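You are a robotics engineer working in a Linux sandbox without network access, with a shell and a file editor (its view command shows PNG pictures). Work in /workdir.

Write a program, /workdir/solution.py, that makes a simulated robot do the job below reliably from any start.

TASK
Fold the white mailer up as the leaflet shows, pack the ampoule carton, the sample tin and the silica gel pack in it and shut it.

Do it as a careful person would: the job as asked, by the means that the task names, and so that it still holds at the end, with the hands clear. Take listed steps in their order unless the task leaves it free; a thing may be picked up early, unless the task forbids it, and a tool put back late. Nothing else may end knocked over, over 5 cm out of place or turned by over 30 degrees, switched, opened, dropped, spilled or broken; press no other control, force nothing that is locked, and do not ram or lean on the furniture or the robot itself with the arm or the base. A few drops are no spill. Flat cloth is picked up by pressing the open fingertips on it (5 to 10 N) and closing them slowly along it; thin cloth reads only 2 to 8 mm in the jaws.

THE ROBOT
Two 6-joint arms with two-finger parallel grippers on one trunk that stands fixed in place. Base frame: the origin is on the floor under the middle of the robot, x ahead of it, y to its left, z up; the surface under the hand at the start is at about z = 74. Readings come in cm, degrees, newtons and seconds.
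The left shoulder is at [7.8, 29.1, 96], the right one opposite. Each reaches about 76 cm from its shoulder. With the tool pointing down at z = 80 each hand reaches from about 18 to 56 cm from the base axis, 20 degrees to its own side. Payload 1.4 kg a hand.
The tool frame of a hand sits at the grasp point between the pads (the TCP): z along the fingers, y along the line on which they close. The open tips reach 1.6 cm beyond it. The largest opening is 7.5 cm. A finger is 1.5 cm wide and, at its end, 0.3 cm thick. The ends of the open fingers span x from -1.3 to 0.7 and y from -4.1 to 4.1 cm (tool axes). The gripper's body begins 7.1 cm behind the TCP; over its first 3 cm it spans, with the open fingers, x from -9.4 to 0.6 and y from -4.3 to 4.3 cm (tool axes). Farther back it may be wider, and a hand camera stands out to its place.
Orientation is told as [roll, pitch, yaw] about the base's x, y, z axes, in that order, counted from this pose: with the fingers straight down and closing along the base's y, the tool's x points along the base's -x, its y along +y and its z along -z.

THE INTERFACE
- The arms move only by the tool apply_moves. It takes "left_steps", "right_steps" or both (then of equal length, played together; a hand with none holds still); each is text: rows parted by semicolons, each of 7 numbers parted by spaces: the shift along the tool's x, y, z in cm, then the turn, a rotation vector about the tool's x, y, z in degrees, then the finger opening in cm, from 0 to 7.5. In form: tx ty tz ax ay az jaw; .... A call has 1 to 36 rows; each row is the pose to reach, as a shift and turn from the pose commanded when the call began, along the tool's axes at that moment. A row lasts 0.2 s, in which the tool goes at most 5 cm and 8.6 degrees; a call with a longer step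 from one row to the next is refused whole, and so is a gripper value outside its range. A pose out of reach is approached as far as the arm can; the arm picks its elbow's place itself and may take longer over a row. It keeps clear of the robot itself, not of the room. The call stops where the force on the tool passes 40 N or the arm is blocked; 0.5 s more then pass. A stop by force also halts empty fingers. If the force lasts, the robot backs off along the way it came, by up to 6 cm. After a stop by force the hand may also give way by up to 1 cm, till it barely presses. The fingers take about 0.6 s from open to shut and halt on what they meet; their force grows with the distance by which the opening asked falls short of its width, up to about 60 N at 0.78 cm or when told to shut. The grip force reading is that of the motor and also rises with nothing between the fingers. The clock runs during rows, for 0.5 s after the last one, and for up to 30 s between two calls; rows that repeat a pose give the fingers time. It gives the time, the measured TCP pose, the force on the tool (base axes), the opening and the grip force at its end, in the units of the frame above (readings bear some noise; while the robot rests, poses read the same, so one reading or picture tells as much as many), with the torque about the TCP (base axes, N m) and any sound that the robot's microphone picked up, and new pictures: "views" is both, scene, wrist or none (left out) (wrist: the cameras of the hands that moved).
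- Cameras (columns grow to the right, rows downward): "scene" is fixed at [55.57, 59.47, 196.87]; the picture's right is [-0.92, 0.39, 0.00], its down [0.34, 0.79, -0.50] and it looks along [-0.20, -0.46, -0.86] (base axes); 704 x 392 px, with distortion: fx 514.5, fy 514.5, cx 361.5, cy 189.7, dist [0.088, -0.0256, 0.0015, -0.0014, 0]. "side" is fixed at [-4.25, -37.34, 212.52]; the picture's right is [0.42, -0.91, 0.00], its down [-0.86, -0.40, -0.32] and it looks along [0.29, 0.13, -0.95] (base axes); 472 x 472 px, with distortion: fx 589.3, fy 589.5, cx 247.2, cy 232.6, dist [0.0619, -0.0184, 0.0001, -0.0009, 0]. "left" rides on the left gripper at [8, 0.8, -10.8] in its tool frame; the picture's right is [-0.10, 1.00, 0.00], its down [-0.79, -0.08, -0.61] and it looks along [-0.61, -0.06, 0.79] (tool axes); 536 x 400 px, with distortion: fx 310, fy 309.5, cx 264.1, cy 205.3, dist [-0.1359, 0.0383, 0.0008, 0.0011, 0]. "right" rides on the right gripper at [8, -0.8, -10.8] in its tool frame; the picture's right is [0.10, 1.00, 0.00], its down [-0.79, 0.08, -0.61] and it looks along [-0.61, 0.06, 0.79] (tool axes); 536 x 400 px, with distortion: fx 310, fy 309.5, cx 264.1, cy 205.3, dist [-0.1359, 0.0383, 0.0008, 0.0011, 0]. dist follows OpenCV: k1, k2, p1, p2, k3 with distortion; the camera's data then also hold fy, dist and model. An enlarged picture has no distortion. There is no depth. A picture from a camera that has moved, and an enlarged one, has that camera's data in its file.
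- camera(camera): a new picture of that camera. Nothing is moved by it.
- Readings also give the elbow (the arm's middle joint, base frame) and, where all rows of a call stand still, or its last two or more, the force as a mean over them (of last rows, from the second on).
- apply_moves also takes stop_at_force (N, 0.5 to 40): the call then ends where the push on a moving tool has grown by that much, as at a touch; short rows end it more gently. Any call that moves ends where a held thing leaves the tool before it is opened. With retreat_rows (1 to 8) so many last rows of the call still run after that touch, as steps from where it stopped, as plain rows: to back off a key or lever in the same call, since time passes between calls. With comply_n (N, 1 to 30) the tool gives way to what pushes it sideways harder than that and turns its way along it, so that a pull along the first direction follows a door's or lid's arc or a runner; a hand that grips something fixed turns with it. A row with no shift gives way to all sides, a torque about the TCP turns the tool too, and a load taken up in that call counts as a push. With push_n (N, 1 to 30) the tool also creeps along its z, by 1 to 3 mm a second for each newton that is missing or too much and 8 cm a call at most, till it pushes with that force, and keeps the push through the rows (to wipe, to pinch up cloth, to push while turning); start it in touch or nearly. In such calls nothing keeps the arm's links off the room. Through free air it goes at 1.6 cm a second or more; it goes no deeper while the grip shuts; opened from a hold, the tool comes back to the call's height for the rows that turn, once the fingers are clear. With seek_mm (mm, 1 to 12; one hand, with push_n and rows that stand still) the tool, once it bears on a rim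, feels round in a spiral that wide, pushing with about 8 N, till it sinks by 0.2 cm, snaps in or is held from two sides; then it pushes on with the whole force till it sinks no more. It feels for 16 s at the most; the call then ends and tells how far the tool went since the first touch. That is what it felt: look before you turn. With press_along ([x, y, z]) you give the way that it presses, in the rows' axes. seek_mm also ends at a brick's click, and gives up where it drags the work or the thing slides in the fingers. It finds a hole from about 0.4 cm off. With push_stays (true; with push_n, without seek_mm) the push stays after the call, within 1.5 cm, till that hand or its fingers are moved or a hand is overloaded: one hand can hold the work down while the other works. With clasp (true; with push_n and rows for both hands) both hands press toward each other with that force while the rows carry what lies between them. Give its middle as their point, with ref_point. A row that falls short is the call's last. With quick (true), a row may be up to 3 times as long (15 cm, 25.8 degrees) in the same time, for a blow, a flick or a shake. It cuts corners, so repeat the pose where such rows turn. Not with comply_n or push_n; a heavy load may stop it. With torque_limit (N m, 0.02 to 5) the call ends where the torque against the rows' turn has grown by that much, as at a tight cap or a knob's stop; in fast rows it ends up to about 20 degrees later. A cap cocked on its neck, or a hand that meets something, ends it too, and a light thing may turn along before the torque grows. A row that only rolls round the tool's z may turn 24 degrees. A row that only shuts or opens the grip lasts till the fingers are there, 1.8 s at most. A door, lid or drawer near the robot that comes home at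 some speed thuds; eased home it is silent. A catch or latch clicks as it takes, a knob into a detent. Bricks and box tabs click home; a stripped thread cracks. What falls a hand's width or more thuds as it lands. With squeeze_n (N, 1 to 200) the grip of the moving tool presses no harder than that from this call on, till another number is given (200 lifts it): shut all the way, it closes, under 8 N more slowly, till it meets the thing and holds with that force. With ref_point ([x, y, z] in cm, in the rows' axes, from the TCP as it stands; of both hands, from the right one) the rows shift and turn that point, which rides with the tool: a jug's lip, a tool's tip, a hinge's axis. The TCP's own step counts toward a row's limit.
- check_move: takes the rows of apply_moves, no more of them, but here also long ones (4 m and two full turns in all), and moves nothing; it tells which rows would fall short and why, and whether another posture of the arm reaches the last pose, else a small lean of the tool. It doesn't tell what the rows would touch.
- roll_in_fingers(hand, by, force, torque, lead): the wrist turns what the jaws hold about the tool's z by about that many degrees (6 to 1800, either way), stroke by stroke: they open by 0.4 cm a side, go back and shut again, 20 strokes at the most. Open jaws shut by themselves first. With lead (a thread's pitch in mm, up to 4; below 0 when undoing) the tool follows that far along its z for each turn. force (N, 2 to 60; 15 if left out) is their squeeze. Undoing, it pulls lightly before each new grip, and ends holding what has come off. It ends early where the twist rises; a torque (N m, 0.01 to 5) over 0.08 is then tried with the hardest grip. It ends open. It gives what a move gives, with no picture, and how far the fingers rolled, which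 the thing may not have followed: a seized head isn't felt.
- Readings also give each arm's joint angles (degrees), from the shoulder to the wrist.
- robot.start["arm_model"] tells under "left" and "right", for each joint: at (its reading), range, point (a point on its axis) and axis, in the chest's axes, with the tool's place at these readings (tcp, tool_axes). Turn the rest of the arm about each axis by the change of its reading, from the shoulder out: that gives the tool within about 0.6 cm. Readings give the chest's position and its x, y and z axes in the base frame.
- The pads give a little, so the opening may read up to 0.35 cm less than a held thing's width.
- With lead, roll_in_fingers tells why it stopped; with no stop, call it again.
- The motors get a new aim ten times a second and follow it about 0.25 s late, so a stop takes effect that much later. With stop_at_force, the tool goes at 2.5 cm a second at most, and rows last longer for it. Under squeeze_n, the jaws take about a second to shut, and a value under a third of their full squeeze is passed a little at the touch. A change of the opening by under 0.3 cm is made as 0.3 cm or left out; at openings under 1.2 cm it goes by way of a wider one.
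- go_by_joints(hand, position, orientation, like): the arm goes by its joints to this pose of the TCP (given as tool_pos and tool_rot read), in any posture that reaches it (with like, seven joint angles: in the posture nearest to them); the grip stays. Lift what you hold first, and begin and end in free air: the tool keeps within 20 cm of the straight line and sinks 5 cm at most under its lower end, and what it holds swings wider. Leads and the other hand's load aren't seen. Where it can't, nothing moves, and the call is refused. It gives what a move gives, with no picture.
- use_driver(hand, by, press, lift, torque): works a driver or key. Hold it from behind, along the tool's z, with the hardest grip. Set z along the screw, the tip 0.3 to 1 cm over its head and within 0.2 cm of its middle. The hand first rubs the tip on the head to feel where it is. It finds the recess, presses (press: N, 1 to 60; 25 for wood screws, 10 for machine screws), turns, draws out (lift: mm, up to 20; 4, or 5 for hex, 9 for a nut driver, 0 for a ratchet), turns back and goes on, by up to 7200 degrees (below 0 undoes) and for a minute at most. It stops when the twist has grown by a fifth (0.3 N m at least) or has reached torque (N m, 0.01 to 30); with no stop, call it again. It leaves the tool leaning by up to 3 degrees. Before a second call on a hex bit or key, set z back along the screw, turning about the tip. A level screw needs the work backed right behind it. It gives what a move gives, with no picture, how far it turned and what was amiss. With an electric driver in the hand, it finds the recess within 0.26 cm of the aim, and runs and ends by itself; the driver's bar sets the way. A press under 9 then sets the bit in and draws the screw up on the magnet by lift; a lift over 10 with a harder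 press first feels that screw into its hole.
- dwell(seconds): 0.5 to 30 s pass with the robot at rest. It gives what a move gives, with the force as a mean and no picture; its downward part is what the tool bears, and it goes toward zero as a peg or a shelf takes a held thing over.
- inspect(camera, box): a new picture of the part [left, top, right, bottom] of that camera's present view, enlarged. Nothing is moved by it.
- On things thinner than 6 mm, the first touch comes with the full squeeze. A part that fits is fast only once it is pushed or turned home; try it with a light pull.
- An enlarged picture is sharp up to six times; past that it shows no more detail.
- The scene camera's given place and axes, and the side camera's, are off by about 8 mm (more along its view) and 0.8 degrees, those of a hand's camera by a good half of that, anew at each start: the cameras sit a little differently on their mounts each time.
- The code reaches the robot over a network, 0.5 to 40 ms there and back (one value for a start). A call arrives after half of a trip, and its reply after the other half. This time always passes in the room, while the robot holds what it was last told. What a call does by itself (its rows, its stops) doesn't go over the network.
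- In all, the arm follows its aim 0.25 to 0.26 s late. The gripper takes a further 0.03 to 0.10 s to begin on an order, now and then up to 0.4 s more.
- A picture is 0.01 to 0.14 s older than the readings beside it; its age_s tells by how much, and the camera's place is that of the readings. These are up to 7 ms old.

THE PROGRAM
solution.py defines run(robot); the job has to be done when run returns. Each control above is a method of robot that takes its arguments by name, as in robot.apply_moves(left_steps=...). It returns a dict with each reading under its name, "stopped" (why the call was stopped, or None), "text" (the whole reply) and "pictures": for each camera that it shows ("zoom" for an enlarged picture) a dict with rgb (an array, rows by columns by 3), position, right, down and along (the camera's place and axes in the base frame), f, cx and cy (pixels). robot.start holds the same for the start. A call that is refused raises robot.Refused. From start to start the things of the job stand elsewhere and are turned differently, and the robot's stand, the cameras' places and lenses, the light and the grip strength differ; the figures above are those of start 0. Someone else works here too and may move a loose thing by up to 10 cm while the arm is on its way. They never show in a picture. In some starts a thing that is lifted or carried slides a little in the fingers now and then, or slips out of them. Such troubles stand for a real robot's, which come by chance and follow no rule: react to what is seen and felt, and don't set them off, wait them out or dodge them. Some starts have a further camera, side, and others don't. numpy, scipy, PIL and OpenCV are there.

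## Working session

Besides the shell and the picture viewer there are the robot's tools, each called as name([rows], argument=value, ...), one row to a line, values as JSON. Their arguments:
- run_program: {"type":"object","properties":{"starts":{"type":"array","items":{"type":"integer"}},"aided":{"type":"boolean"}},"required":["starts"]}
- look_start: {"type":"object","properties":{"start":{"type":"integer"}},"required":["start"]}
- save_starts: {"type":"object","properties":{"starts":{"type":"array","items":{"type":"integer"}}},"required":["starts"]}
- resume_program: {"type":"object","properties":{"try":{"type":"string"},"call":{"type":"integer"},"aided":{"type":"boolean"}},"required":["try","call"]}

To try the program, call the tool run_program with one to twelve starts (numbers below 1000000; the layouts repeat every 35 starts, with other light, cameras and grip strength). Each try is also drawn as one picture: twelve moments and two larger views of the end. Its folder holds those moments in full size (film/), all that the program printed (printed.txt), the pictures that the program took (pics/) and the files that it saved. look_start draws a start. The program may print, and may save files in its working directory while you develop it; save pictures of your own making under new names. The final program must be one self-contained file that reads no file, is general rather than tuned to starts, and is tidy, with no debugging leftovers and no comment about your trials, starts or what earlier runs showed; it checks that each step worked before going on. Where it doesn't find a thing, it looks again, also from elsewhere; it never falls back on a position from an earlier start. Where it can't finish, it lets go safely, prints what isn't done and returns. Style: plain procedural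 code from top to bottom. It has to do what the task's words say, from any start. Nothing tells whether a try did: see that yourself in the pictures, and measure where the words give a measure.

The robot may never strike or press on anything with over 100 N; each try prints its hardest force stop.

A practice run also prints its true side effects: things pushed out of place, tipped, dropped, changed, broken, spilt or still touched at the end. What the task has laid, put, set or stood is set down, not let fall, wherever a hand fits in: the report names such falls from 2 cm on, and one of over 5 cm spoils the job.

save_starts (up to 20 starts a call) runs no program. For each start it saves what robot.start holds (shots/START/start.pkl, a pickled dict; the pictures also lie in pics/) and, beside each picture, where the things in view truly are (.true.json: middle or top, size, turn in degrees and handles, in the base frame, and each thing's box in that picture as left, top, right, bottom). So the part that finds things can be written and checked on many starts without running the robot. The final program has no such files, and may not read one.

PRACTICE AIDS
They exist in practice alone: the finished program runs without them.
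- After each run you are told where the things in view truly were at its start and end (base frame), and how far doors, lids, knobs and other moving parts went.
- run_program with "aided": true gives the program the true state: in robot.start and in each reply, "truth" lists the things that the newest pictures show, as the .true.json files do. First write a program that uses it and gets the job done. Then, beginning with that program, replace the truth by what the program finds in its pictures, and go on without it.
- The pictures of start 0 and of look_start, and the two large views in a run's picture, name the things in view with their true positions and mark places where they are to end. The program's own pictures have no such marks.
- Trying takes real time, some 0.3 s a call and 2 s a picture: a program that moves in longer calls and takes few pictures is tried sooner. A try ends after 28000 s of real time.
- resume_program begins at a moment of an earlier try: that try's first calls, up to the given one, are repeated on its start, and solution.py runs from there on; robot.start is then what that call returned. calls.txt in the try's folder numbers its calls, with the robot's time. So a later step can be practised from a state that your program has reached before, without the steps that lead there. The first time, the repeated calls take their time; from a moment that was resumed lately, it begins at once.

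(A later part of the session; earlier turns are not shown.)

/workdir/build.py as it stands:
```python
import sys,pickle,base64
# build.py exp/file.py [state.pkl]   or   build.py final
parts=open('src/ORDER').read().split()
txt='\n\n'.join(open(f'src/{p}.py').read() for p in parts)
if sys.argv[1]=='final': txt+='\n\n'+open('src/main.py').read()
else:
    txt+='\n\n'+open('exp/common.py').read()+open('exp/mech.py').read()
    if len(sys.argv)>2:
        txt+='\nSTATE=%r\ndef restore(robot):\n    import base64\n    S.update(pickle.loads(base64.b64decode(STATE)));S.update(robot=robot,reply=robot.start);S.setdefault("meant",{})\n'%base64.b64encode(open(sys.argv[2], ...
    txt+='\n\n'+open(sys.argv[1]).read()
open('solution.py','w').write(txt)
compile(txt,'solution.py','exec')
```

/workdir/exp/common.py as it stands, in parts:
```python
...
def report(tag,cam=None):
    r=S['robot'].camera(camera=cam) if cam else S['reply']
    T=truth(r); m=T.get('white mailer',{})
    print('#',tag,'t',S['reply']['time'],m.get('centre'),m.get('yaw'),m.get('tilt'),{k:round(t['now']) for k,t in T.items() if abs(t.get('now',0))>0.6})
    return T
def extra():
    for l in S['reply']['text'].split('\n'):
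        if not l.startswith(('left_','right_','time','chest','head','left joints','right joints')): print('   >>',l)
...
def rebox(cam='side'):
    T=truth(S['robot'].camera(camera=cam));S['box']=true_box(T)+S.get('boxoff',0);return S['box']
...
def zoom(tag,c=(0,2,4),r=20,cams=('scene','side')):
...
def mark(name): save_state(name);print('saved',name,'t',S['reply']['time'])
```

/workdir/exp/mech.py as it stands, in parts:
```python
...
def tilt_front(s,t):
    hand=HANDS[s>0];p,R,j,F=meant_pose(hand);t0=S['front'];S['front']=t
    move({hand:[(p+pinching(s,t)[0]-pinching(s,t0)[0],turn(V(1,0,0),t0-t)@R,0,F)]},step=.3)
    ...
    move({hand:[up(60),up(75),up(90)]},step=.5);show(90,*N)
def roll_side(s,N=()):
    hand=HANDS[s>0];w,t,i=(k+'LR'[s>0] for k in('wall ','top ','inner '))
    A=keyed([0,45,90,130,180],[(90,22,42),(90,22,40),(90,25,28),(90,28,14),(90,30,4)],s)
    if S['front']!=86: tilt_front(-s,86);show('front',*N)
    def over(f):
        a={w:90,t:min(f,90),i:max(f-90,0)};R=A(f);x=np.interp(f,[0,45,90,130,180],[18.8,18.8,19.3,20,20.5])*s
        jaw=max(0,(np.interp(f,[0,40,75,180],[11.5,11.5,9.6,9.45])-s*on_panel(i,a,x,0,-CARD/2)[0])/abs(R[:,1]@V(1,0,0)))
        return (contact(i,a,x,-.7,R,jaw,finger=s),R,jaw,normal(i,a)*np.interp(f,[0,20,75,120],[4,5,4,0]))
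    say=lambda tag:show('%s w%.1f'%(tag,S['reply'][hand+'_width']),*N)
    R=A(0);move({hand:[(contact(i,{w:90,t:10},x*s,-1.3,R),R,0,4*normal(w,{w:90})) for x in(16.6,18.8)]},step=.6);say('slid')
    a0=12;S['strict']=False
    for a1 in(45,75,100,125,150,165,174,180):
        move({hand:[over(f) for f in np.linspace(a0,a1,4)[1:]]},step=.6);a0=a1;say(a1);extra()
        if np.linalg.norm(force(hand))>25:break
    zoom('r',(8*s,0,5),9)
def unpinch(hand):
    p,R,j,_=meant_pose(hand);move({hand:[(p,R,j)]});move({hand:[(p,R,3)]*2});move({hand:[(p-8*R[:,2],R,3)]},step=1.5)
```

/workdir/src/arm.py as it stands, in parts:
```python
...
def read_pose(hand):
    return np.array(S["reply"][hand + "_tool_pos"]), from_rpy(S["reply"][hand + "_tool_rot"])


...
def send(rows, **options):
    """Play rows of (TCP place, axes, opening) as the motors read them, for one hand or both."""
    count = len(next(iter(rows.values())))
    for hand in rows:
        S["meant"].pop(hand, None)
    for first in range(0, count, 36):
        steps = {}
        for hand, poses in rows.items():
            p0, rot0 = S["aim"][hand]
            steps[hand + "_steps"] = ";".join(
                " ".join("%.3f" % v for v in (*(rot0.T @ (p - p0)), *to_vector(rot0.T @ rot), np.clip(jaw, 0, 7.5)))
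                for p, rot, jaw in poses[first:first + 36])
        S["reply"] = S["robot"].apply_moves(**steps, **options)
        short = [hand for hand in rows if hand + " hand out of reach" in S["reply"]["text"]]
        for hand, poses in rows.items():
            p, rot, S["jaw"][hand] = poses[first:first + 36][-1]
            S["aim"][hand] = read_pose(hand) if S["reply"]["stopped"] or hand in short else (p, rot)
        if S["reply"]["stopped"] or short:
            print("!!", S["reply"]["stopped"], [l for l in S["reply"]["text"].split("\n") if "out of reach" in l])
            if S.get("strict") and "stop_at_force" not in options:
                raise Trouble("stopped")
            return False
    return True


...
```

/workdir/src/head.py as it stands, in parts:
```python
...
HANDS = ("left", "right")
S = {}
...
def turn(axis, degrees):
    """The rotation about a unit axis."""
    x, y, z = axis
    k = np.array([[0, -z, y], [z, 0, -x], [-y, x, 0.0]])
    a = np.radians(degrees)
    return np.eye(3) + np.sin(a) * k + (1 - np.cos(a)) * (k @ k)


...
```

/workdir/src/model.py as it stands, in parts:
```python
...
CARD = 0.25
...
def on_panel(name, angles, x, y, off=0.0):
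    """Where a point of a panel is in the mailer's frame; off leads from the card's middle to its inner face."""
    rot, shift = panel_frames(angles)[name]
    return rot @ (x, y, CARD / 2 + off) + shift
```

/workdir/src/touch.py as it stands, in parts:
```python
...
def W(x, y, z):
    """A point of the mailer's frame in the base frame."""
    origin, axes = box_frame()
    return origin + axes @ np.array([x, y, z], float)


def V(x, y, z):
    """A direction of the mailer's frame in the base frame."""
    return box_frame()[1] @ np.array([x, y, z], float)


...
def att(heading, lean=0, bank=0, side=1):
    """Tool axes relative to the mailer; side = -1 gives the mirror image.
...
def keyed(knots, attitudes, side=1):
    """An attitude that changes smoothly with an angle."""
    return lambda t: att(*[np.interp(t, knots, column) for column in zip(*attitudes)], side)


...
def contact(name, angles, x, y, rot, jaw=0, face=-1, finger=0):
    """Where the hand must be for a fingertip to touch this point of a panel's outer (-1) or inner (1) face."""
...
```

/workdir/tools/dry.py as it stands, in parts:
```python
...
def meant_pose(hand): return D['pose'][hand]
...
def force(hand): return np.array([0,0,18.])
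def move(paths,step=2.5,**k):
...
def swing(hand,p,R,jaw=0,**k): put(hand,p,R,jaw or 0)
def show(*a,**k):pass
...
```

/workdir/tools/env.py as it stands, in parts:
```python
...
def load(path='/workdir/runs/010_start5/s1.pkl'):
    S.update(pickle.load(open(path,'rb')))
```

resume_program(try="runs/068_start5", call=197, aided=true)

```text
start 5: the program ran to its end; ended at 375 s after 14 calls; force stops 0; side effects: sp box front is still touched; sp box right side is still touched; sp box right inner is still touched; picture: runs/070_start5/film.png
truly, at the start (base frame, cm): white mailer middle [35.9, -1.4, 74.1], turned -77.0 degrees; ampoule carton middle [27.2, 26.9, 74.8], turned 8.0 degrees; white mailer inside top [36.3, -1.3, 74.3], turned -77.0 degrees; sample tin middle [35.2, 38.1, 74.8], turned -43.0 degrees; silica gel pack middle [27.6, -31.3, 74.8], turned 17.0 degrees; white mailer left inner wall middle [31.5, 17.9, 74.1], turned to 0.0 degrees (shut 90.0, open 0.0); white mailer left wall top middle [32.3, 14.4, 74.1], turned to 0.0 degrees (shut 90.0, open 0.0); white mailer front wall middle [27.0, -3.4, 74.1], turned to 0.0 degrees (shut 90.0, open 0.0); white mailer left back ear middle [42.1, 12.0, 74.1], turned to 0.0 degrees (shut 90.0, open 0.0); white mailer right front ear middle [29.7, -14.7, 74.1], turned to -0.0 degrees (shut 90.0, open 0.0); white mailer left outer wall middle [33.1, 10.9, 74.1], turned to -0.0 degrees (shut 90.0, open 0.0); white mailer left front ear middle [24.5, 8.0, 74.1], turned to -0.0 degrees (shut 90.0, open 0.0); white mailer right outer wall middle [38.7, -13.6, 74.1], turned to -0.0 degrees (shut 90.0, open 0.0); white mailer left lid wing middle [51.3, 13.0, 74.1], turned to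 0.0 degrees (shut 90.0, open 0.0); white mailer right wall top middle [39.5, -17.1, 74.1], turned to 0.0 degrees (shut 90.0, open 0.0); white mailer back wall middle [44.8, 0.7, 74.1], turned to -0.0 degrees (shut 90.0, open 0.0)
truly, at the end (base frame, cm): white mailer middle [39.6, 0.5, 74.2], turned -99.0 degrees; ampoule carton middle [27.2, 26.9, 74.8], turned 8.0 degrees; white mailer inside top [40.0, 0.4, 74.3], turned -99.0 degrees; sample tin middle [35.2, 38.1, 74.8], turned -43.0 degrees; silica gel pack middle [27.6, -31.3, 74.8], turned 17.0 degrees; white mailer right inner wall middle [38.3, -8.0, 77.7], turned to 109.1 degrees (shut 90.0, open 0.0); white mailer right outer wall middle [38.2, -8.7, 77.4], turned to 89.9 degrees (shut 90.0, open 0.0); white mailer right front ear middle [34.8, -7.9, 77.4], turned to 89.6 degrees (shut 90.0, open 0.0); white mailer right wall top middle [38.2, -8.4, 80.8], turned to 69.3 degrees (shut 90.0, open 0.0); white mailer front wall middle [33.5, 1.4, 77.4], turned to 86.7 degrees (shut 90.0, open 0.0); white mailer right back ear middle [41.9, -9.0, 77.6], turned to 89.8 degrees (shut 90.0, open 0.0); white mailer left front ear middle [37.5, 10.3, 77.4], turned to 80.3 degrees (shut 90.0, open 0.0); white mailer left back ear middle [44.8, 9.4, 77.6], turned to 75.6 degrees (shut 90.0, open 0.0); white mailer back wall middle [45.8, -0.5, 77.4], turned to 82.2 degrees (shut 90.0, open 0.0); white mailer left outer wall middle [41.4, 12.9, 74.2], turned to 0.2 degrees (shut 90.0, open 0.0); white mailer right lid wing middle [48.5, -11.6, 84.9], turned to 1.2 degrees (shut 90.0, open 0.0)
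truly, parts that move: white mailer left inner wall turns from 90 (shut) to 0 (open) degrees: 0 at the start, 0 to 0 on the way, 0 at the end; white mailer left wall top turns from 90 (shut) to 0 (open) degrees: 0 at the start, 0 to 0 on the way, 0 at the end; white mailer front wall turns from 90 (shut) to 0 (open) degrees: 0 at the start, 0 to 86.7 on the way, 86.7 at the end; white mailer left back ear turns from 90 (shut) to 0 (open) degrees: 0 at the start, 0 to 75.6 on the way, 75.6 at the end; white mailer right front ear turns from 90 (shut) to 0 (open) degrees: -0 at the start, -0 to 90.1 on the way, 89.6 at the end; white mailer left outer wall turns from 90 (shut) to 0 (open) degrees: -0 at the start, -0 to 0.2 on the way, 0.2 at the end; white mailer left front ear turns from 90 (shut) to 0 (open) degrees: -0 at the start, -0 to 80.4 on the way, 80.3 at the end; white mailer right outer wall turns from 90 (shut) to 0 (open) degrees: -0 at the start, -0 to 90.4 on the way, 89.9 at the end
   front l [-2.9 -6.2  3.3] [-5  0 19] r [ 9.6 -2.1  5.7] [ 2  0 -1] 88 5 1 89 89 87 79 | 39.5 0.5 -98.0 
   slid w0.0 l [-2.9 -6.1  3.3] [-4  0 19] r [ 8.9 -1.3 10. ] [ 1  1 -1] 90 7 2 90 90 87 79 | 39.5 0.5 -98.0 
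   45 w5.2 l [-2.9 -6.1  3.3] [-3  0 19] r [ 9.1 -0.9  7.8] [ 3 -1  4] 90 27 13 90 91 87 79 | 39.5 0.5 -98.0 
   75 w4.0 l [-2.9 -6.1  3.3] [-3  0 19] r [ 8.  -0.9  6.8] [ 1 -1  3] 90 60 12 90 94 87 80 | 39.5 0.5 -98.0 
   100 w4.3 l [-2.9 -6.1  3.3] [-3  0 20] r [ 7.5 -0.7  5.8] [ 3 -2  4] 90 72 25 90 96 87 80 | 39.5 0.5 -98.0 
   125 w3.8 l [-2.9 -6.1  3.3] [-3  0 20] r [ 7.4 -0.5  4.8] [ 2 -2  4] 90 72 52 90 95 87 81 | 39.5 0.5 -98.0 
   150 w2.7 l [-2.9 -6.1  3.3] [-3 -2 20] r [ 7.8 -0.3  3.6] [ 2 -1  5] 90 68 84 90 93 87 81 | 39.5 0.5 -98.0 
!! stopped in row 3 (right hand): the held thing left the tool; the commanded pose is now the measured one []
   165 w1.9 l [-2.7 -5.9  3.5] [-2 -2  6] r [ 8.2 -0.2  3.3] [ 1 -1  4] 89 68 97 89 89 87 81 | 39.5 0.5 -98.0 
   >> stopped in row 3 (right hand): the held thing left the tool; the commanded pose is now the measured one
!! stopped in row 4 (right hand): the held thing left the tool; the commanded pose is now the measured one []
   174 w1.3 l [-2.7 -5.8  3.5] [-1  0  2] r [ 8.5 -0.2  3.1] [ 1 -1  2] 90 68 105 90 90 87 82 | 39.5 0.5 -98.0 
   >> stopped in row 4 (right hand): the held thing left the tool; the commanded pose is now the measured one
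   180 w1.1 l [-2.7 -5.8  3.5] [0 1 1] r [ 8.7 -0.2  3. ] [ 1 -1  6] 90 69 109 90 90 87 82 | 39.6 0.5 -99.0 
saved s10 t 374.4
```

```bash
cd /workdir; cat runs/061_start5/printed.txt | cut -c1-170; sed -n '/^@guarded/,$p' runs/061_start5/solution.py; sed -n '/^def fold_ear/,/^def start_side/p' runs/061_start5/solution.py | head -20
```

```text
   back ear L l [-5.7  2.9  2.6] [-1 -2  0] r [5.  1.6 0.3] [ 0 -1 17] 83 135 | 40.1 -0.8 -99.0 
   back ear L l [-5.2  3.7  2.5] [-1 -2  2] r [5.  1.6 0.3] [ 1  0 19] 82 146 | 40.1 -0.8 -99.0 
   out l [-18.2   2.3  10.3] [ 0  0 -1] r [5.  1.6 0.3] [ 2 -1 19] 82 76 | 40.1 -0.8 -99.0 
   front ear L l [-5.7 -3.   2.7] [-1 -2  0] r [5.  1.6 0.3] [ 1  0 18] 80 141 | 40.1 -0.8 -99.0 
   front ear L l [-5.  -3.9  2.7] [-1 -1  1] r [5.  1.6 0.3] [ 1  0 19] 79 154 | 40.1 -0.8 -99.0 
   out l [-17.8  -2.1  10.7] [ 1  0 -2] r [5.  1.6 0.3] [ 1 -1 18] 79 81 | 40.1 -0.8 -99.0 
# ears t 239.8 [40.1, -0.8, 74.1] -99.0 0 {'back wall': 82, 'right back ear': -42, 'front wall': 79, 'right front ear': -29, 'left front ear': 81}
saved s5 t 254.0
   back ear R l [-4.7 -0.6  0.3] [ 0 -1 14] r [5.8 2.9 2.5] [1 1 1] 82 138 | 40.1 -0.8 -99.0 
   back ear R l [-4.7 -0.6  0.3] [ 0  0 15] r [5.2 3.7 2.4] [1 0 1] 76 149 | 40.1 -0.8 -99.0 
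   out l [-4.7 -0.6  0.3] [-1 -1 15] r [18.3  2.2 10.2] [ 0  1 -2] 76 78 | 40.1 -0.8 -99.0 
   front ear R l [-4.7 -0.6  0.3] [-1 -1 14] r [ 5.8 -2.9  2.7] [ 1 -2  0] 81 138 | 40.1 -0.8 -99.0 
   front ear R l [-4.7 -0.6  0.3] [ 0  0 14] r [ 5.  -3.9  2.8] [ 0 -1  1] 75 151 | 40.1 -0.8 -99.0 
   out l [-4.7 -0.6  0.3] [-1 -1 15] r [18.1 -2.4 10.7] [ 0 -1 -1] 75 80 | 40.1 -0.8 -99.0 
# ears t 290.4 [40.1, -0.8, 74.1] -99.0 0 {'left front ear': 80, 'left back ear': 76, 'front wall': 75, 'back wall': 76, 'right front ear': 80, 'right back ear': 78}
saved s6 t 290.4
@guarded
def run():
    rebox()
    ang={'front':85,'back':87,'lid':-33,'wing L':28,'front ear L':-29,'front ear R':-29,'back ear L':-32,'back ear R':-43}
    swing('left',W(-20,-5,10),att(90,10,-30))
    fold_ear(-1,'back',ang,N=('back wall','left back ear'))
    fold_ear(-1,'front',ang,N=('front wall','left front ear'));report('ears','side')
    let_up('right',9);swing('right',W(20,0,10),att(60,0,20))
    hold('left',-4.5,-.5,att(0,25,0),16,above=9);rebox();mark('s5')
    fold_ear(1,'back',ang,N=('back wall','right back ear'))
    fold_ear(1,'front',ang,N=('front wall','right front ear'));report('ears','side');rebox();mark('s6');zoom('a',(0,0,3),18)
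def fold_ear(s,which,ang,upto=160,N=()):
    hand=HANDS[s>0];name='%s ear %s'%(which,'LR'[s>0])
    A=keyed([-45,25,95,128,160],EARS[name],s);t0=ang.get(name,0)
    def at(t,back=0):
        a={**ang,name:t};y=np.interp(t,[-45,25,95,140],EARY[name])*(-1 if which=='front' else 1)
        return ((against if t<100 else contact)(name,a,13.4*s,y,A(t))-back*normal(name,a),A(t),0)
    p,R,j=at(t0,1.3);way=V(2*s,0,4.5) if which=='front' else -5*R[:,2]
    swing(hand,p+1.7*way+Z,R,0);move({hand:[(p+way,R,0),(p,R,0),at(t0,.3)]},step=1.2)
    move({hand:[at(t) for t in np.linspace(t0,upto-15,13)[1:]]},step=.8);show(name,*N)
    move({hand:[at(upto)]*2},step=.4);show(name,*N)
    move({hand:[at(t) for t in np.linspace(upto,72,6)[1:]]},step=1.2);p,R,j=at(72)
    move({hand:[(p+V(2*s,0,1),R,0),(p+V(7*s,0,7),R,0)]});show('out',*N)
def start_side(s,N=()):
```

```bash
cd /workdir; cat runs/063_start5/printed.txt | cut -c1-170 | head -8; grep -h "return\|free" runs/059_start5/printed.txt | cut -c1-220; python3 - <<'E'
import json
t=json.load(open('/workdir/shots/5/pics/000_scene.true.json')) if False else None
import glob
f=glob.glob('/workdir/shots/5/**/*scene.true.json',recursive=True)[0]
d=json.load(open(f))
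d=d if isinstance(d,list) else d.get('things',d)
for t in d:
    if 'inner' in t['name'] or t['name']=='white mailer' or 'inside' in t['name']: print(t)
E
```

```text
   front l [-4.7 -0.5  0.3] [ 0  0 14] r [ 5.  -5.6  5. ] [ 1 -5  0] 92 76 | 40.2 -0.8 -98.0 
   front l [-4.7 -0.5  0.3] [ 0 -1 15] r [ 4.9 -9.2 10.6] [ 0  2 -1] 84 76 | 40.2 -0.8 -98.0 
   back l [-4.8 -0.7  0.3] [-1  0 16] r [8.3 5.7 3.1] [5 5 1] 84 92 - | 39.8 -0.7 -101.0 
   back l [-4.8 -0.7  0.3] [-1 -1 15] r [19.9  8.4  7.2] [ 1  0 -2] 84 83 - | 39.8 -0.7 -100.0 
   first l [-4.5 -0.8  0.4] [-3 -1 13] r [15.8 -0.3  9.2] [ 0  1 -2] 0 0 0 80 78 84 83 | 39.8 -0.7 -100.0 
# set t 331.7 [39.8, -0.7, 74.1] -100.0 0 {'left front ear': 80, 'left back ear': 76, 'front wall': 84, 'back wall': 83, 'left lid wing': 28}
saved s7 t 331.7
   88 l [-4.7 -0.5  0.3] [ 0 -1 16] r [ 9.3 -0.  12.9] [ 1 -1  0] 0 - - 80 78 84 83 | 39.8 -0.7 -100.0 
   return l [-3.8  8.8  4.9] [ 0 -4  0] r [ 2.9 -3.   0.3] [ 1  0 18] 17 108 -33 - -43 | 39.4 -1.0 -95.0 
# back free t 170.2 [39.4, -1.0, 74.1] -95.0 0 {'front wall': 17, 'back wall': 89, 'right back ear': -43, 'lid': -32, 'left lid wing': 28}
# front free t 202.1 [40.1, -0.8, 74.1] -99.0 0 {'back wall': 87, 'right back ear': -43, 'front wall': 83, 'right front ear': -29, 'left front ear': -29, 'lid': -33, 'left back ear': -32}
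{'name': 'white mailer', 'centre': [35.9, -1.4, 74.1], 'size': [18.6, 11.8, 0.3], 'yaw': -77.0, 'tilt': 0, 'foot_top_z': [74.0, 74.3], 'box': [304, 150, 363, 207]}
{'name': 'white mailer inside', 'top': [36.3, -1.3, 74.3], 'size': [14.2, 9.1], 'yaw': -77.0}
{'name': 'white mailer left inner wall', 'centre': [31.5, 17.9, 74.1], 'handles': [[31.0, 20.2, 74.1]], 'moves': 'turns', 'axis': [0.97, 0.22, 0.0], 'pivot': [32.2, 14.7, 74.1], 'now': 0.0, 'shut_open': [90.0, 0.0], 'box': [297, 229, 355, 258]}
```

```bash
cd /workdir
cat >> exp/mech.py <<'E'
def pinch_ear(s,w,e,N=()):
    hand=HANDS[s>0];name='back ear '+'LR'[s>0]
    def at(t,e,jaw,up=0,f=0):
        R=turn(V(1,0,0),t-90)@att(90,25,0,s);p=W(*on_panel(name,{'back':t,name:e},12.6*s,9.6));return (p-up*R[:,2],R,jaw,-f*Z)
    swing(hand,*at(w,e,3.5,8)[:3]);move({hand:[at(w,e,3.5)]},step=1.2);move({hand:[at(w,e+6,0)]*3});print('grip',S['reply'][hand+'_width'])
    for t,f in((85,1),(88,2),(91,3),(93,4)):
        move({hand:[at(t,e+6,0,0,f)]*2},step=.3);show(t,*N);extra()
E
cat > exp/h8.py <<'E'
@guarded
def run():
    N=('right outer wall','right wall top','right inner wall','right front ear','right back ear','front wall','back wall')
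    S['strict']=False
    unpinch('left');show('free',*N);rebox()
    pinch_ear(-1,82,76,N);mark('s11')
    p,R,j,_=meant_pose('right')
    for j in(.9,.7):
        move({'right':[(p,R,j)]*2},step=.4);show('j%.1f w%.2f f%.0f'%(j,S['reply']['right_width'],S['reply']['right_finger_force']),*N);extra()
    move({'right':[(p,R,3)]*2});show('open',*N);move({'right':[(p-9*R[:,2],R,3)]},step=1.5);report('rolled','side');zoom('done',(0,0,4),14)
E
python3 build.py exp/h8.py runs/070_start5/s10.pkl; tail -3 runs/070_start5/calls.txt
```

```text
209 374.6 s inspect
210 374.6 s camera
211 374.6 s inspect
```

resume_program(try="runs/070_start5", call=211, aided=true)

```text
start 5: the program ran to its end; ended at 394 s after 18 calls; force stops 0; side effects: sp box left back ear is still touched; picture: runs/071_start5/film.png
truly, at the start (base frame, cm): white mailer middle [35.9, -1.4, 74.1], turned -77.0 degrees; ampoule carton middle [27.2, 26.9, 74.8], turned 8.0 degrees; white mailer inside top [36.3, -1.3, 74.3], turned -77.0 degrees; sample tin middle [35.2, 38.1, 74.8], turned -43.0 degrees; silica gel pack middle [27.6, -31.3, 74.8], turned 17.0 degrees; white mailer left inner wall middle [31.5, 17.9, 74.1], turned to 0.0 degrees (shut 90.0, open 0.0); white mailer left wall top middle [32.3, 14.4, 74.1], turned to 0.0 degrees (shut 90.0, open 0.0); white mailer front wall middle [27.0, -3.4, 74.1], turned to 0.0 degrees (shut 90.0, open 0.0); white mailer left back ear middle [42.1, 12.0, 74.1], turned to 0.0 degrees (shut 90.0, open 0.0); white mailer right front ear middle [29.7, -14.7, 74.1], turned to -0.0 degrees (shut 90.0, open 0.0); white mailer left outer wall middle [33.1, 10.9, 74.1], turned to -0.0 degrees (shut 90.0, open 0.0); white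 mailer left front ear middle [24.5, 8.0, 74.1], turned to -0.0 degrees (shut 90.0, open 0.0); white mailer right outer wall middle [38.7, -13.6, 74.1], turned to -0.0 degrees (shut 90.0, open 0.0); white mailer left lid wing middle [51.3, 13.0, 74.1], turned to 0.0 degrees (shut 90.0, open 0.0); white mailer right wall top middle [39.5, -17.1, 74.1], turned to 0.0 degrees (shut 90.0, open 0.0); white mailer back wall middle [44.8, 0.7, 74.1], turned to -0.0 degrees (shut 90.0, open 0.0)
truly, at the end (base frame, cm): white mailer middle [38.7, 1.1, 74.3], turned -101.0 degrees; ampoule carton middle [27.2, 26.9, 74.8], turned 8.0 degrees; white mailer inside top [39.0, 1.0, 74.5], turned -101.0 degrees; sample tin middle [35.2, 38.1, 74.8], turned -43.0 degrees; silica gel pack middle [27.6, -31.3, 74.8], turned 17.0 degrees; white mailer left back ear middle [43.5, 9.3, 77.6], turned to 90.5 degrees (shut 90.0, open 0.0); white mailer left front ear middle [36.7, 11.1, 77.6], turned to 80.2 degrees (shut 90.0, open 0.0); white mailer left outer wall middle [41.0, 13.5, 74.4], turned to 0.6 degrees (shut 90.0, open 0.0); white mailer right inner wall middle [36.4, -9.2, 81.4], turned to 66.9 degrees (shut 90.0, open 0.0); white mailer right wall top middle [35.9, -12.1, 79.7], turned to 38.2 degrees (shut 90.0, open 0.0); white mailer right front ear middle [33.2, -7.4, 77.6], turned to 81.9 degrees (shut 90.0, open 0.0); white mailer left wall top middle [41.7, 17.0, 74.4], turned to 0.1 degrees (shut 90.0, open 0.0); white mailer right outer wall middle [36.4, -10.1, 76.9], turned to 50.9 degrees (shut 90.0, open 0.0); white mailer back wall middle [44.3, 0.0, 77.8], turned to 90.0 degrees (shut 90.0, open 0.0); white mailer left lid wing middle [48.8, 9.8, 86.3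], turned to 20.9 degrees (shut 90.0, open 0.0); white mailer right back ear middle [40.0, -8.5, 77.6], turned to 86.8 degrees (shut 90.0, open 0.0)
truly, parts that move: white mailer left inner wall turns from 90 (shut) to 0 (open) degrees: 0 at the start, 0 to 0 on the way, 0 at the end; white mailer left wall top turns from 90 (shut) to 0 (open) degrees: 0 at the start, 0 to 0.1 on the way, 0.1 at the end; white mailer front wall turns from 90 (shut) to 0 (open) degrees: 0 at the start, 0 to 86.7 on the way, 85.8 at the end; white mailer left back ear turns from 90 (shut) to 0 (open) degrees: 0 at the start, 0 to 90.5 on the way, 90.5 at the end; white mailer right front ear turns from 90 (shut) to 0 (open) degrees: -0 at the start, -0 to 90.1 on the way, 81.9 at the end; white mailer left outer wall turns from 90 (shut) to 0 (open) degrees: -0 at the start, -0.1 to 0.6 on the way, 0.6 at the end; white mailer left front ear turns from 90 (shut) to 0 (open) degrees: -0 at the start, -0 to 80.4 on the way, 80.2 at the end; white mailer right outer wall turns from 90 (shut) to 0 (open) degrees: -0 at the start, -0 to 90.4 on the way, 50.9 at the end
!! stopped in row 2 (right hand): the held thing left the tool; the commanded pose is now the measured one []
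   free l [-6.3 -6.  10.2] [ 1  1 -1] r [9. 0. 3.] [1 1 1] 90 70 110 90 90 86 83 | 39.9 0.3 -100.0 3
grip 0.25
   85 l [-9.5  2.   3.8] [3 2 1] r [ 9.2 -0.3  3. ] [-2  1  0] 90 68 112 90 90 86 84 | 39.5 0.4 -97.0 2
   88 l [-9.5  1.7  3.5] [4 1 0] r [ 9.3 -0.3  3. ] [-2 -1  0] 90 68 112 90 90 86 87 | 39.4 0.4 -97.0 1
   91 l [-9.5  1.4  3.2] [4 2 0] r [ 9.3 -0.4  3.1] [-3  0  0] 90 68 112 90 90 86 90 | 39.3 0.4 -96.0 1
   93 l [-9.6  1.2  3. ] [2 3 1] r [ 9.3 -0.4  3.1] [-3 -2  1] 90 68 112 90 90 86 91 | 39.2 0.4 -96.0 1
saved s11 t 388.8
   j0.9 w0.87 f52 l [-9.6  1.2  3. ] [3 2 0] r [ 9.3 -0.4  3.1] [-2 -1  1] 90 68 112 90 90 86 91 | 39.2 0.4 -96.0 1
   j0.7 w0.90 f18 l [-9.6  1.2  3. ] [3 2 1] r [ 9.3 -0.4  3. ] [-2 -1  1] 90 68 112 90 90 86 91 | 39.2 0.4 -96.0 1
   open l [-9.6  1.2  3. ] [1 0 0] r [ 9.  -0.3  3. ] [-1  0  2] 89 59 101 89 90 86 90 | 39.3 0.3 -95.0 1
# rolled t 393.6 [38.7, 1.1, 74.3] -101.0 2 {'left back ear': 90, 'left front ear': 80, 'right inner wall': 67, 'right wall top': 38, 'right front ear': 82, 'right outer wall': 51, 'back wall': 90, 'left lid wing': 21, 'right back ear': 87}
```

```bash
cd /workdir
python3 - <<'E'
s=open('src/arm.py').read()
s=s.replace('''        if S["reply"]["stopped"] or short:
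''','''        if S["reply"]["stopped"]:
            S["aim"], S["meant"] = {hand: read_pose(hand) for hand in HANDS}, {}
        if S["reply"]["stopped"] or short:
''')
open('src/arm.py','w').write(s)
s=open('exp/mech.py').read()
s=s.replace("if S['front']!=86: tilt_front(-s,86)","if S['front']!=88: tilt_front(-s,88)")
a=s.index("    a0=12;S['strict']");b=s.index('def unpinch(')
new='''    a0=12;S['strict']=False;other=HANDS[s<0];held=meant_pose(other)
    for a1 in(45,75,100,120,135,150,165,174,180):
        move({hand:[over(f) for f in np.linspace(a0,a1,4)[1:]],other:[held]},step=.6);a0=a1;say(a1);extra()
        if a1==120 and first:
            unpinch(other);say('free');pinch_ear(-s,80,76,N);held=meant_pose(other);mark('s10')
        if np.linalg.norm(force(hand))>25:break
    zoom('r',(8*s,0,5),9)
'''
s=s[:a]+new+s[b:]
s=s.replace("def roll_side(s,N=()):","def roll_side(s,N=(),first=True):")
s=s.replace("for t,f in((85,1),(88,2),(91,3),(93,4)):","for t,f in((86,1),(91,3)):")
open('exp/mech.py','w').write(s)
E
cat > exp/h7.py <<'E'
@guarded
def run():
    N=('right outer wall','right wall top','right inner wall','right front ear','right back ear','front wall','back wall')
    roll_side(1,N);mark('s11')
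    p,R,j,_=meant_pose('right')
    for j in(.9,.7):
        move({'right':[(p,R,j)]*2},step=.4);show('j%.1f w%.2f f%.0f'%(j,S['reply']['right_width'],S['reply']['right_finger_force']),*N);extra()
    move({'right':[(p,R,3)]*2});show('open',*N)
E
python3 build.py exp/h7.py runs/068_start5/s9.pkl
```

```text
(no output)
```

resume_program(try="runs/068_start5", call=197, aided=true)

```text
start 5: the program ran to its end; ended at 390 s after 26 calls; force stops 0; side effects: sp box left back ear is still touched; sp box right inner is still touched; picture: runs/072_start5/film.png
truly, at the start (base frame, cm): white mailer middle [35.9, -1.4, 74.1], turned -77.0 degrees; ampoule carton middle [27.2, 26.9, 74.8], turned 8.0 degrees; white mailer inside top [36.3, -1.3, 74.3], turned -77.0 degrees; sample tin middle [35.2, 38.1, 74.8], turned -43.0 degrees; silica gel pack middle [27.6, -31.3, 74.8], turned 17.0 degrees; white mailer left inner wall middle [31.5, 17.9, 74.1], turned to 0.0 degrees (shut 90.0, open 0.0); white mailer left wall top middle [32.3, 14.4, 74.1], turned to 0.0 degrees (shut 90.0, open 0.0); white mailer front wall middle [27.0, -3.4, 74.1], turned to 0.0 degrees (shut 90.0, open 0.0); white mailer left back ear middle [42.1, 12.0, 74.1], turned to 0.0 degrees (shut 90.0, open 0.0); white mailer right front ear middle [29.7, -14.7, 74.1], turned to -0.0 degrees (shut 90.0, open 0.0); white mailer left outer wall middle [33.1, 10.9, 74.1], turned to -0.0 degrees (shut 90.0, open 0.0); white mailer left front ear middle [24.5, 8.0, 74.1], turned to -0.0 degrees (shut 90.0, open 0.0); white mailer right outer wall middle [38.7, -13.6, 74.1], turned to -0.0 degrees (shut 90.0, open 0.0); white mailer left lid wing middle [51.3,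 13.0, 74.1], turned to 0.0 degrees (shut 90.0, open 0.0); white mailer right wall top middle [39.5, -17.1, 74.1], turned to 0.0 degrees (shut 90.0, open 0.0); white mailer back wall middle [44.8, 0.7, 74.1], turned to -0.0 degrees (shut 90.0, open 0.0)
truly, at the end (base frame, cm): white mailer middle [39.6, 0.7, 74.2], turned -98.0 degrees; ampoule carton middle [27.2, 26.9, 74.8], turned 8.0 degrees; white mailer inside top [40.0, 0.6, 74.3], turned -98.0 degrees; sample tin middle [35.2, 38.1, 74.8], turned -43.0 degrees; silica gel pack middle [27.6, -31.3, 74.8], turned 17.0 degrees; white mailer right front ear middle [34.9, -7.8, 77.4], turned to 89.5 degrees (shut 90.0, open 0.0); white mailer right outer wall middle [38.3, -8.6, 77.4], turned to 89.5 degrees (shut 90.0, open 0.0); white mailer right inner wall middle [38.5, -7.1, 77.7], turned to 86.5 degrees (shut 90.0, open 0.0); white mailer left back ear middle [43.9, 9.2, 77.2], turned to 88.4 degrees (shut 90.0, open 0.0); white mailer right wall top middle [38.4, -8.3, 80.7], turned to 78.4 degrees (shut 90.0, open 0.0); white mailer right back ear middle [41.5, -8.7, 77.2], turned to 89.5 degrees (shut 90.0, open 0.0); white mailer left front ear middle [37.3, 10.5, 77.4], turned to 80.3 degrees (shut 90.0, open 0.0); white mailer left outer wall middle [41.2, 13.2, 74.2], turned to 0.1 degrees (shut 90.0, open 0.0); white mailer left wall top middle [41.7, 16.7, 74.2], turned to 0.0 degrees (shut 90.0, open 0.0); white mailer left lid wing middle [48.9, 9.9, 86.1], turned to 25.7 degrees (shut 90.0, open 0.0); white mailer front wall middle [33.5, 1.5, 77.4], turned to 86.5 degrees (shut 90.0, open 0.0)
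truly, parts that move: white mailer left inner wall turns from 90 (shut) to 0 (open) degrees: 0 at the start, 0 to 0 on the way, 0 at the end; white mailer left wall top turns from 90 (shut) to 0 (open) degrees: 0 at the start, 0 to 0 on the way, 0 at the end; white mailer front wall turns from 90 (shut) to 0 (open) degrees: 0 at the start, 0 to 88.9 on the way, 86.5 at the end; white mailer left back ear turns from 90 (shut) to 0 (open) degrees: 0 at the start, 0 to 89 on the way, 88.4 at the end; white mailer right front ear turns from 90 (shut) to 0 (open) degrees: -0 at the start, -0 to 90 on the way, 89.5 at the end; white mailer left outer wall turns from 90 (shut) to 0 (open) degrees: -0 at the start, -0 to 0.2 on the way, 0.1 at the end; white mailer left front ear turns from 90 (shut) to 0 (open) degrees: -0 at the start, -0 to 80.4 on the way, 80.3 at the end; white mailer right outer wall turns from 90 (shut) to 0 (open) degrees: -0 at the start, -0 to 90.4 on the way, 89.5 at the end
   front l [-2.9 -6.   3.3] [-6  0 20] r [ 9.6 -2.1  5.7] [ 2  0 -1] 88 5 1 89 89 89 79 | 39.5 0.5 -98.0 
   slid w0.0 l [-2.9 -6.   3.3] [-4  0 20] r [ 8.9 -1.4 10. ] [ 1  1 -1] 90 7 2 90 90 89 79 | 39.5 0.5 -98.0 
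   45 w5.2 l [-2.9 -6.   3.3] [-4  0 20] r [ 9.  -0.9  7.8] [2 0 3] 90 28 13 90 91 89 79 | 39.5 0.5 -98.0 
   75 w4.0 l [-2.9 -6.   3.3] [-5  1 20] r [ 8.  -0.9  6.8] [ 2 -2  2] 90 60 13 90 94 89 80 | 39.5 0.5 -98.0 
   100 w4.3 l [-2.9 -6.   3.3] [-4  1 20] r [ 7.5 -0.7  5.8] [ 3 -2  4] 90 72 27 90 96 89 80 | 39.5 0.5 -98.0 
   120 w4.1 l [-2.9 -6.   3.3] [-5  1 21] r [ 7.3 -0.6  5.1] [ 3 -3  4] 90 73 42 90 96 89 81 | 39.5 0.5 -98.0 
   free w4.1 l [-6.3 -5.6 10.2] [ 0  0 -1] r [ 7.3 -0.6  5.1] [ 3 -2  4] 90 74 42 90 96 89 81 | 39.5 0.5 -98.0 
grip 0.22
   86 l [-9.6  2.5  4. ] [1 2 2] r [ 7.3 -0.5  5.1] [2 0 4] 90 76 41 90 90 88 - | 39.6 0.6 -98.0 
   91 l [-9.5  2.2  3.8] [0 3 6] r [ 7.3 -0.5  5.1] [ 0 -1  3] 90 76 41 90 90 88 - | 39.6 0.6 -98.0 1
saved s10 t 380.6
   135 w3.5 l [-9.6  2.1  3.8] [1 3 5] r [ 7.4 -0.4  4.3] [1 0 4] 90 78 56 90 90 88 - | 39.6 0.6 -98.0 1
   150 w2.7 l [-9.6  2.1  3.8] [0 2 5] r [ 7.8 -0.3  3.7] [1 0 4] 90 80 71 90 90 88 - | 39.6 0.6 -98.0 
   165 w1.9 l [-9.6  2.1  3.8] [0 2 4] r [ 8.1 -0.3  3.2] [ 1 -1  3] 90 81 85 90 90 88 - | 39.6 0.7 -98.0 
   174 w1.7 l [-9.6  2.1  3.8] [-1  3  4] r [ 8.2 -0.3  3.2] [ 3 -2  7] 90 80 87 90 90 87 - | 39.6 0.7 -98.0 
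   180 w1.6 l [-9.7  2.1  3.8] [0 3 2] r [ 8.2 -0.3  3.2] [ 4 -2  9] 90 80 88 90 90 87 - | 39.6 0.7 -98.0 
saved s11 t 386.4
   j0.9 w1.58 f52 l [-9.7  2.1  3.7] [-1  3  3] r [ 8.3 -0.3  3.2] [ 4 -3 10] 90 79 89 90 90 87 - | 39.6 0.7 -98.0 
   j0.7 w1.58 f52 l [-9.7  2.1  3.7] [-1  2  2] r [ 8.3 -0.3  3.2] [ 3 -3 10] 90 79 90 90 90 87 - | 39.6 0.7 -98.0 
   open l [-9.7  2.1  3.7] [0 0 4] r [ 8.5 -0.6  2.8] [0 2 2] 90 78 86 90 90 86 - | 39.6 0.7 -98.0
```

```bash
cd /workdir; grep -n "380.6\|381" runs/072_start5/calls.txt
cat > exp/h8.py <<'E'
@guarded
def run():
    N=('right outer wall','right wall top','right inner wall','right front ear','right back ear','front wall','back wall')
    S['strict']=False;s=1;hand='right';other='left';held=meant_pose(other)
    w,t,i=(k+'LR'[s>0] for k in('wall ','top ','inner '))
    A=keyed([0,45,90,130,180],[(90,22,42),(90,22,40),(90,25,28),(90,28,14),(90,30,2)],s)
    def over(f):
        a={w:90,t:min(f,80),i:max(f-80,0)};R=A(f);x=np.interp(f,[0,45,90,120,155],[18.8,18.8,19.3,19.85,22])*s
        jaw=max(0,(np.interp(f,[0,40,75,180],[11.5,11.5,9.6,9.45])-s*on_panel(i,a,x,0,-CARD/2)[0])/abs(R[:,1]@V(1,0,0)))
        return (contact(i,a,x,-.7,R,jaw,finger=s),R,jaw)
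    def say(tag):show('%s w%.2f f%.0f'%(tag,S['reply'][hand+'_width'],S['reply'][hand+'_finger_force']),*N);extra()
    a0=120
    for a1 in(140,160):
        move({hand:[over(f) for f in np.linspace(a0,a1,4)[1:]],other:[held]},step=.6);a0=a1;say(a1)
    R=A(180)
    for j,z in((1.9,1.4),(1.5,1.6),(1.1,1.8),(.8,1.8),(.8,1.3),(.8,.9)):
        move({hand:[(W(9.45-max(j,.95)/2,-.7,z),R,j)]*2,other:[held]},step=.3);say('j%.1f z%.1f'%(j,z))
    p,R,j,_=meant_pose('right');mark('s11')
    move({'right':[(p,R,3)]*2});say('open')
E
python3 build.py exp/h8.py runs/072_start5/s10.pkl
```

```text
211:211 380.6 s apply_moves
212:212 381.7 s apply_moves
```

resume_program(try="runs/072_start5", call=211, aided=true)

```text
start 5: the program ran to its end; ended at 392 s after 9 calls; force stops 0; side effects: sp box left back ear is still touched; sp box right inner is still touched; picture: runs/073_start5/film.png
truly, at the start (base frame, cm): white mailer middle [35.9, -1.4, 74.1], turned -77.0 degrees; ampoule carton middle [27.2, 26.9, 74.8], turned 8.0 degrees; white mailer inside top [36.3, -1.3, 74.3], turned -77.0 degrees; sample tin middle [35.2, 38.1, 74.8], turned -43.0 degrees; silica gel pack middle [27.6, -31.3, 74.8], turned 17.0 degrees; white mailer left inner wall middle [31.5, 17.9, 74.1], turned to 0.0 degrees (shut 90.0, open 0.0); white mailer left wall top middle [32.3, 14.4, 74.1], turned to 0.0 degrees (shut 90.0, open 0.0); white mailer front wall middle [27.0, -3.4, 74.1], turned to 0.0 degrees (shut 90.0, open 0.0); white mailer left back ear middle [42.1, 12.0, 74.1], turned to 0.0 degrees (shut 90.0, open 0.0); white mailer right front ear middle [29.7, -14.7, 74.1], turned to -0.0 degrees (shut 90.0, open 0.0); white mailer left outer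 wall middle [33.1, 10.9, 74.1], turned to -0.0 degrees (shut 90.0, open 0.0); white mailer left front ear middle [24.5, 8.0, 74.1], turned to -0.0 degrees (shut 90.0, open 0.0); white mailer right outer wall middle [38.7, -13.6, 74.1], turned to -0.0 degrees (shut 90.0, open 0.0); white mailer left lid wing middle [51.3, 13.0, 74.1], turned to 0.0 degrees (shut 90.0, open 0.0); white mailer right wall top middle [39.5, -17.1, 74.1], turned to 0.0 degrees (shut 90.0, open 0.0); white mailer back wall middle [44.8, 0.7, 74.1], turned to -0.0 degrees (shut 90.0, open 0.0)
truly, at the end (base frame, cm): white mailer middle [39.4, 0.5, 74.2], turned -98.0 degrees; ampoule carton middle [27.2, 26.9, 74.8], turned 8.0 degrees; white mailer inside top [39.8, 0.5, 74.3], turned -98.0 degrees; sample tin middle [35.2, 38.1, 74.8], turned -43.0 degrees; silica gel pack middle [27.6, -31.3, 74.8], turned 17.0 degrees; white mailer right outer wall middle [38.1, -8.8, 77.4], turned to 89.3 degrees (shut 90.0, open 0.0); white mailer right front ear middle [34.7, -8.0, 77.4], turned to 89.5 degrees (shut 90.0, open 0.0); white mailer right inner wall middle [38.2, -7.6, 77.8], turned to 101.2 degrees (shut 90.0, open 0.0); white mailer left back ear middle [43.8, 9.0, 77.2], turned to 88.4 degrees (shut 90.0, open 0.0); white mailer right wall top middle [38.1, -8.5, 80.8], turned to 68.5 degrees (shut 90.0, open 0.0); white mailer right back ear middle [41.3, -8.9, 77.2], turned to 89.5 degrees (shut 90.0, open 0.0); white mailer left front ear middle [37.2, 10.3, 77.4], turned to 80.3 degrees (shut 90.0, open 0.0); white mailer left outer wall middle [41.1, 13.0, 74.2], turned to 0.1 degrees (shut 90.0, open 0.0); white mailer left wall top middle [41.6, 16.5, 74.2], turned to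 0.0 degrees (shut 90.0, open 0.0); white mailer left lid wing middle [48.8, 9.7, 86.1], turned to 25.7 degrees (shut 90.0, open 0.0); white mailer front wall middle [33.3, 1.3, 77.4], turned to 86.5 degrees (shut 90.0, open 0.0)
truly, parts that move: white mailer left inner wall turns from 90 (shut) to 0 (open) degrees: 0 at the start, 0 to 0 on the way, 0 at the end; white mailer left wall top turns from 90 (shut) to 0 (open) degrees: 0 at the start, 0 to 0 on the way, 0 at the end; white mailer front wall turns from 90 (shut) to 0 (open) degrees: 0 at the start, 0 to 88.9 on the way, 86.5 at the end; white mailer left back ear turns from 90 (shut) to 0 (open) degrees: 0 at the start, 0 to 89 on the way, 88.4 at the end; white mailer right front ear turns from 90 (shut) to 0 (open) degrees: -0 at the start, -0 to 90 on the way, 89.5 at the end; white mailer left outer wall turns from 90 (shut) to 0 (open) degrees: -0 at the start, -0 to 0.2 on the way, 0.1 at the end; white mailer left front ear turns from 90 (shut) to 0 (open) degrees: -0 at the start, -0 to 80.4 on the way, 80.3 at the end; white mailer right outer wall turns from 90 (shut) to 0 (open) degrees: -0 at the start, -0 to 90.4 on the way, 89.3 at the end
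   140 w4.06 f1 l [-9.6  2.1  3.8] [0 2 5] r [ 7.2 -0.4  3.5] [0 0 3] 90 80 57 90 90 88 - | 39.6 0.6 -98.0 
   160 w2.85 f1 l [-9.7  2.1  3.7] [0 2 4] r [ 7.7 -0.4  1.8] [ 2 -1  2] 90 82 78 90 90 87 - | 39.6 0.7 -98.0 
   j1.9 z1.4 w2.08 f19 l [-9.7  2.1  3.7] [1 2 3] r [ 7.9 -0.5  1.8] [3 0 2] 90 82 85 90 90 87 - | 39.5 0.7 -98.0 
!! stopped in row 2 (right hand): the held thing left the tool; the commanded pose is now the measured one []
   j1.5 z1.6 w1.30 f11 l [-9.7  2.   3.7] [-1  1  3] r [ 8.3 -0.3  1.8] [-1  2  2] 90 70 105 90 90 87 - | 39.5 0.8 -98.0 
   >> stopped in row 2 (right hand): the held thing left the tool; the commanded pose is now the measured one
!! stopped in row 3 (right hand): the held thing left the tool; the commanded pose is now the measured one []
   j1.1 z1.8 w0.87 f42 l [-9.6  2.2  3.8] [ 0 -1  4] r [ 8.7 -0.5  1.8] [-1  0  1] 90 70 110 90 90 87 - | 39.4 0.6 -98.0 
   >> stopped in row 3 (right hand): the held thing left the tool; the commanded pose is now the measured one
   j0.8 z1.8 w0.96 f9 l [-9.5  2.1  3.7] [0 0 4] r [ 8.8 -0.5  1.8] [-2  0 -1] 90 69 111 90 90 87 - | 39.4 0.5 -98.0 
   j0.8 z1.3 w0.96 f10 l [-9.6  2.   3.7] [-1  0  2] r [ 8.8 -0.5  1.6] [-1 -2  9] 90 69 111 90 90 87 - | 39.3 0.5 -98.0 
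   j0.8 z0.9 w0.96 f10 l [-9.6  2.   3.7] [0 0 3] r [ 8.9 -0.5  1.4] [ 0 -4 12] 90 70 110 90 90 87 - | 39.3 0.5 -98.0 
saved s11 t 391.0
   open w2.94 f0 l [-9.6  2.   3.7] [ 0 -2  4] r [ 8.9 -0.5  1.2] [-1 -1  1] 89 68 101 90 90 86 - | 39.4 0.5 -98.0
```

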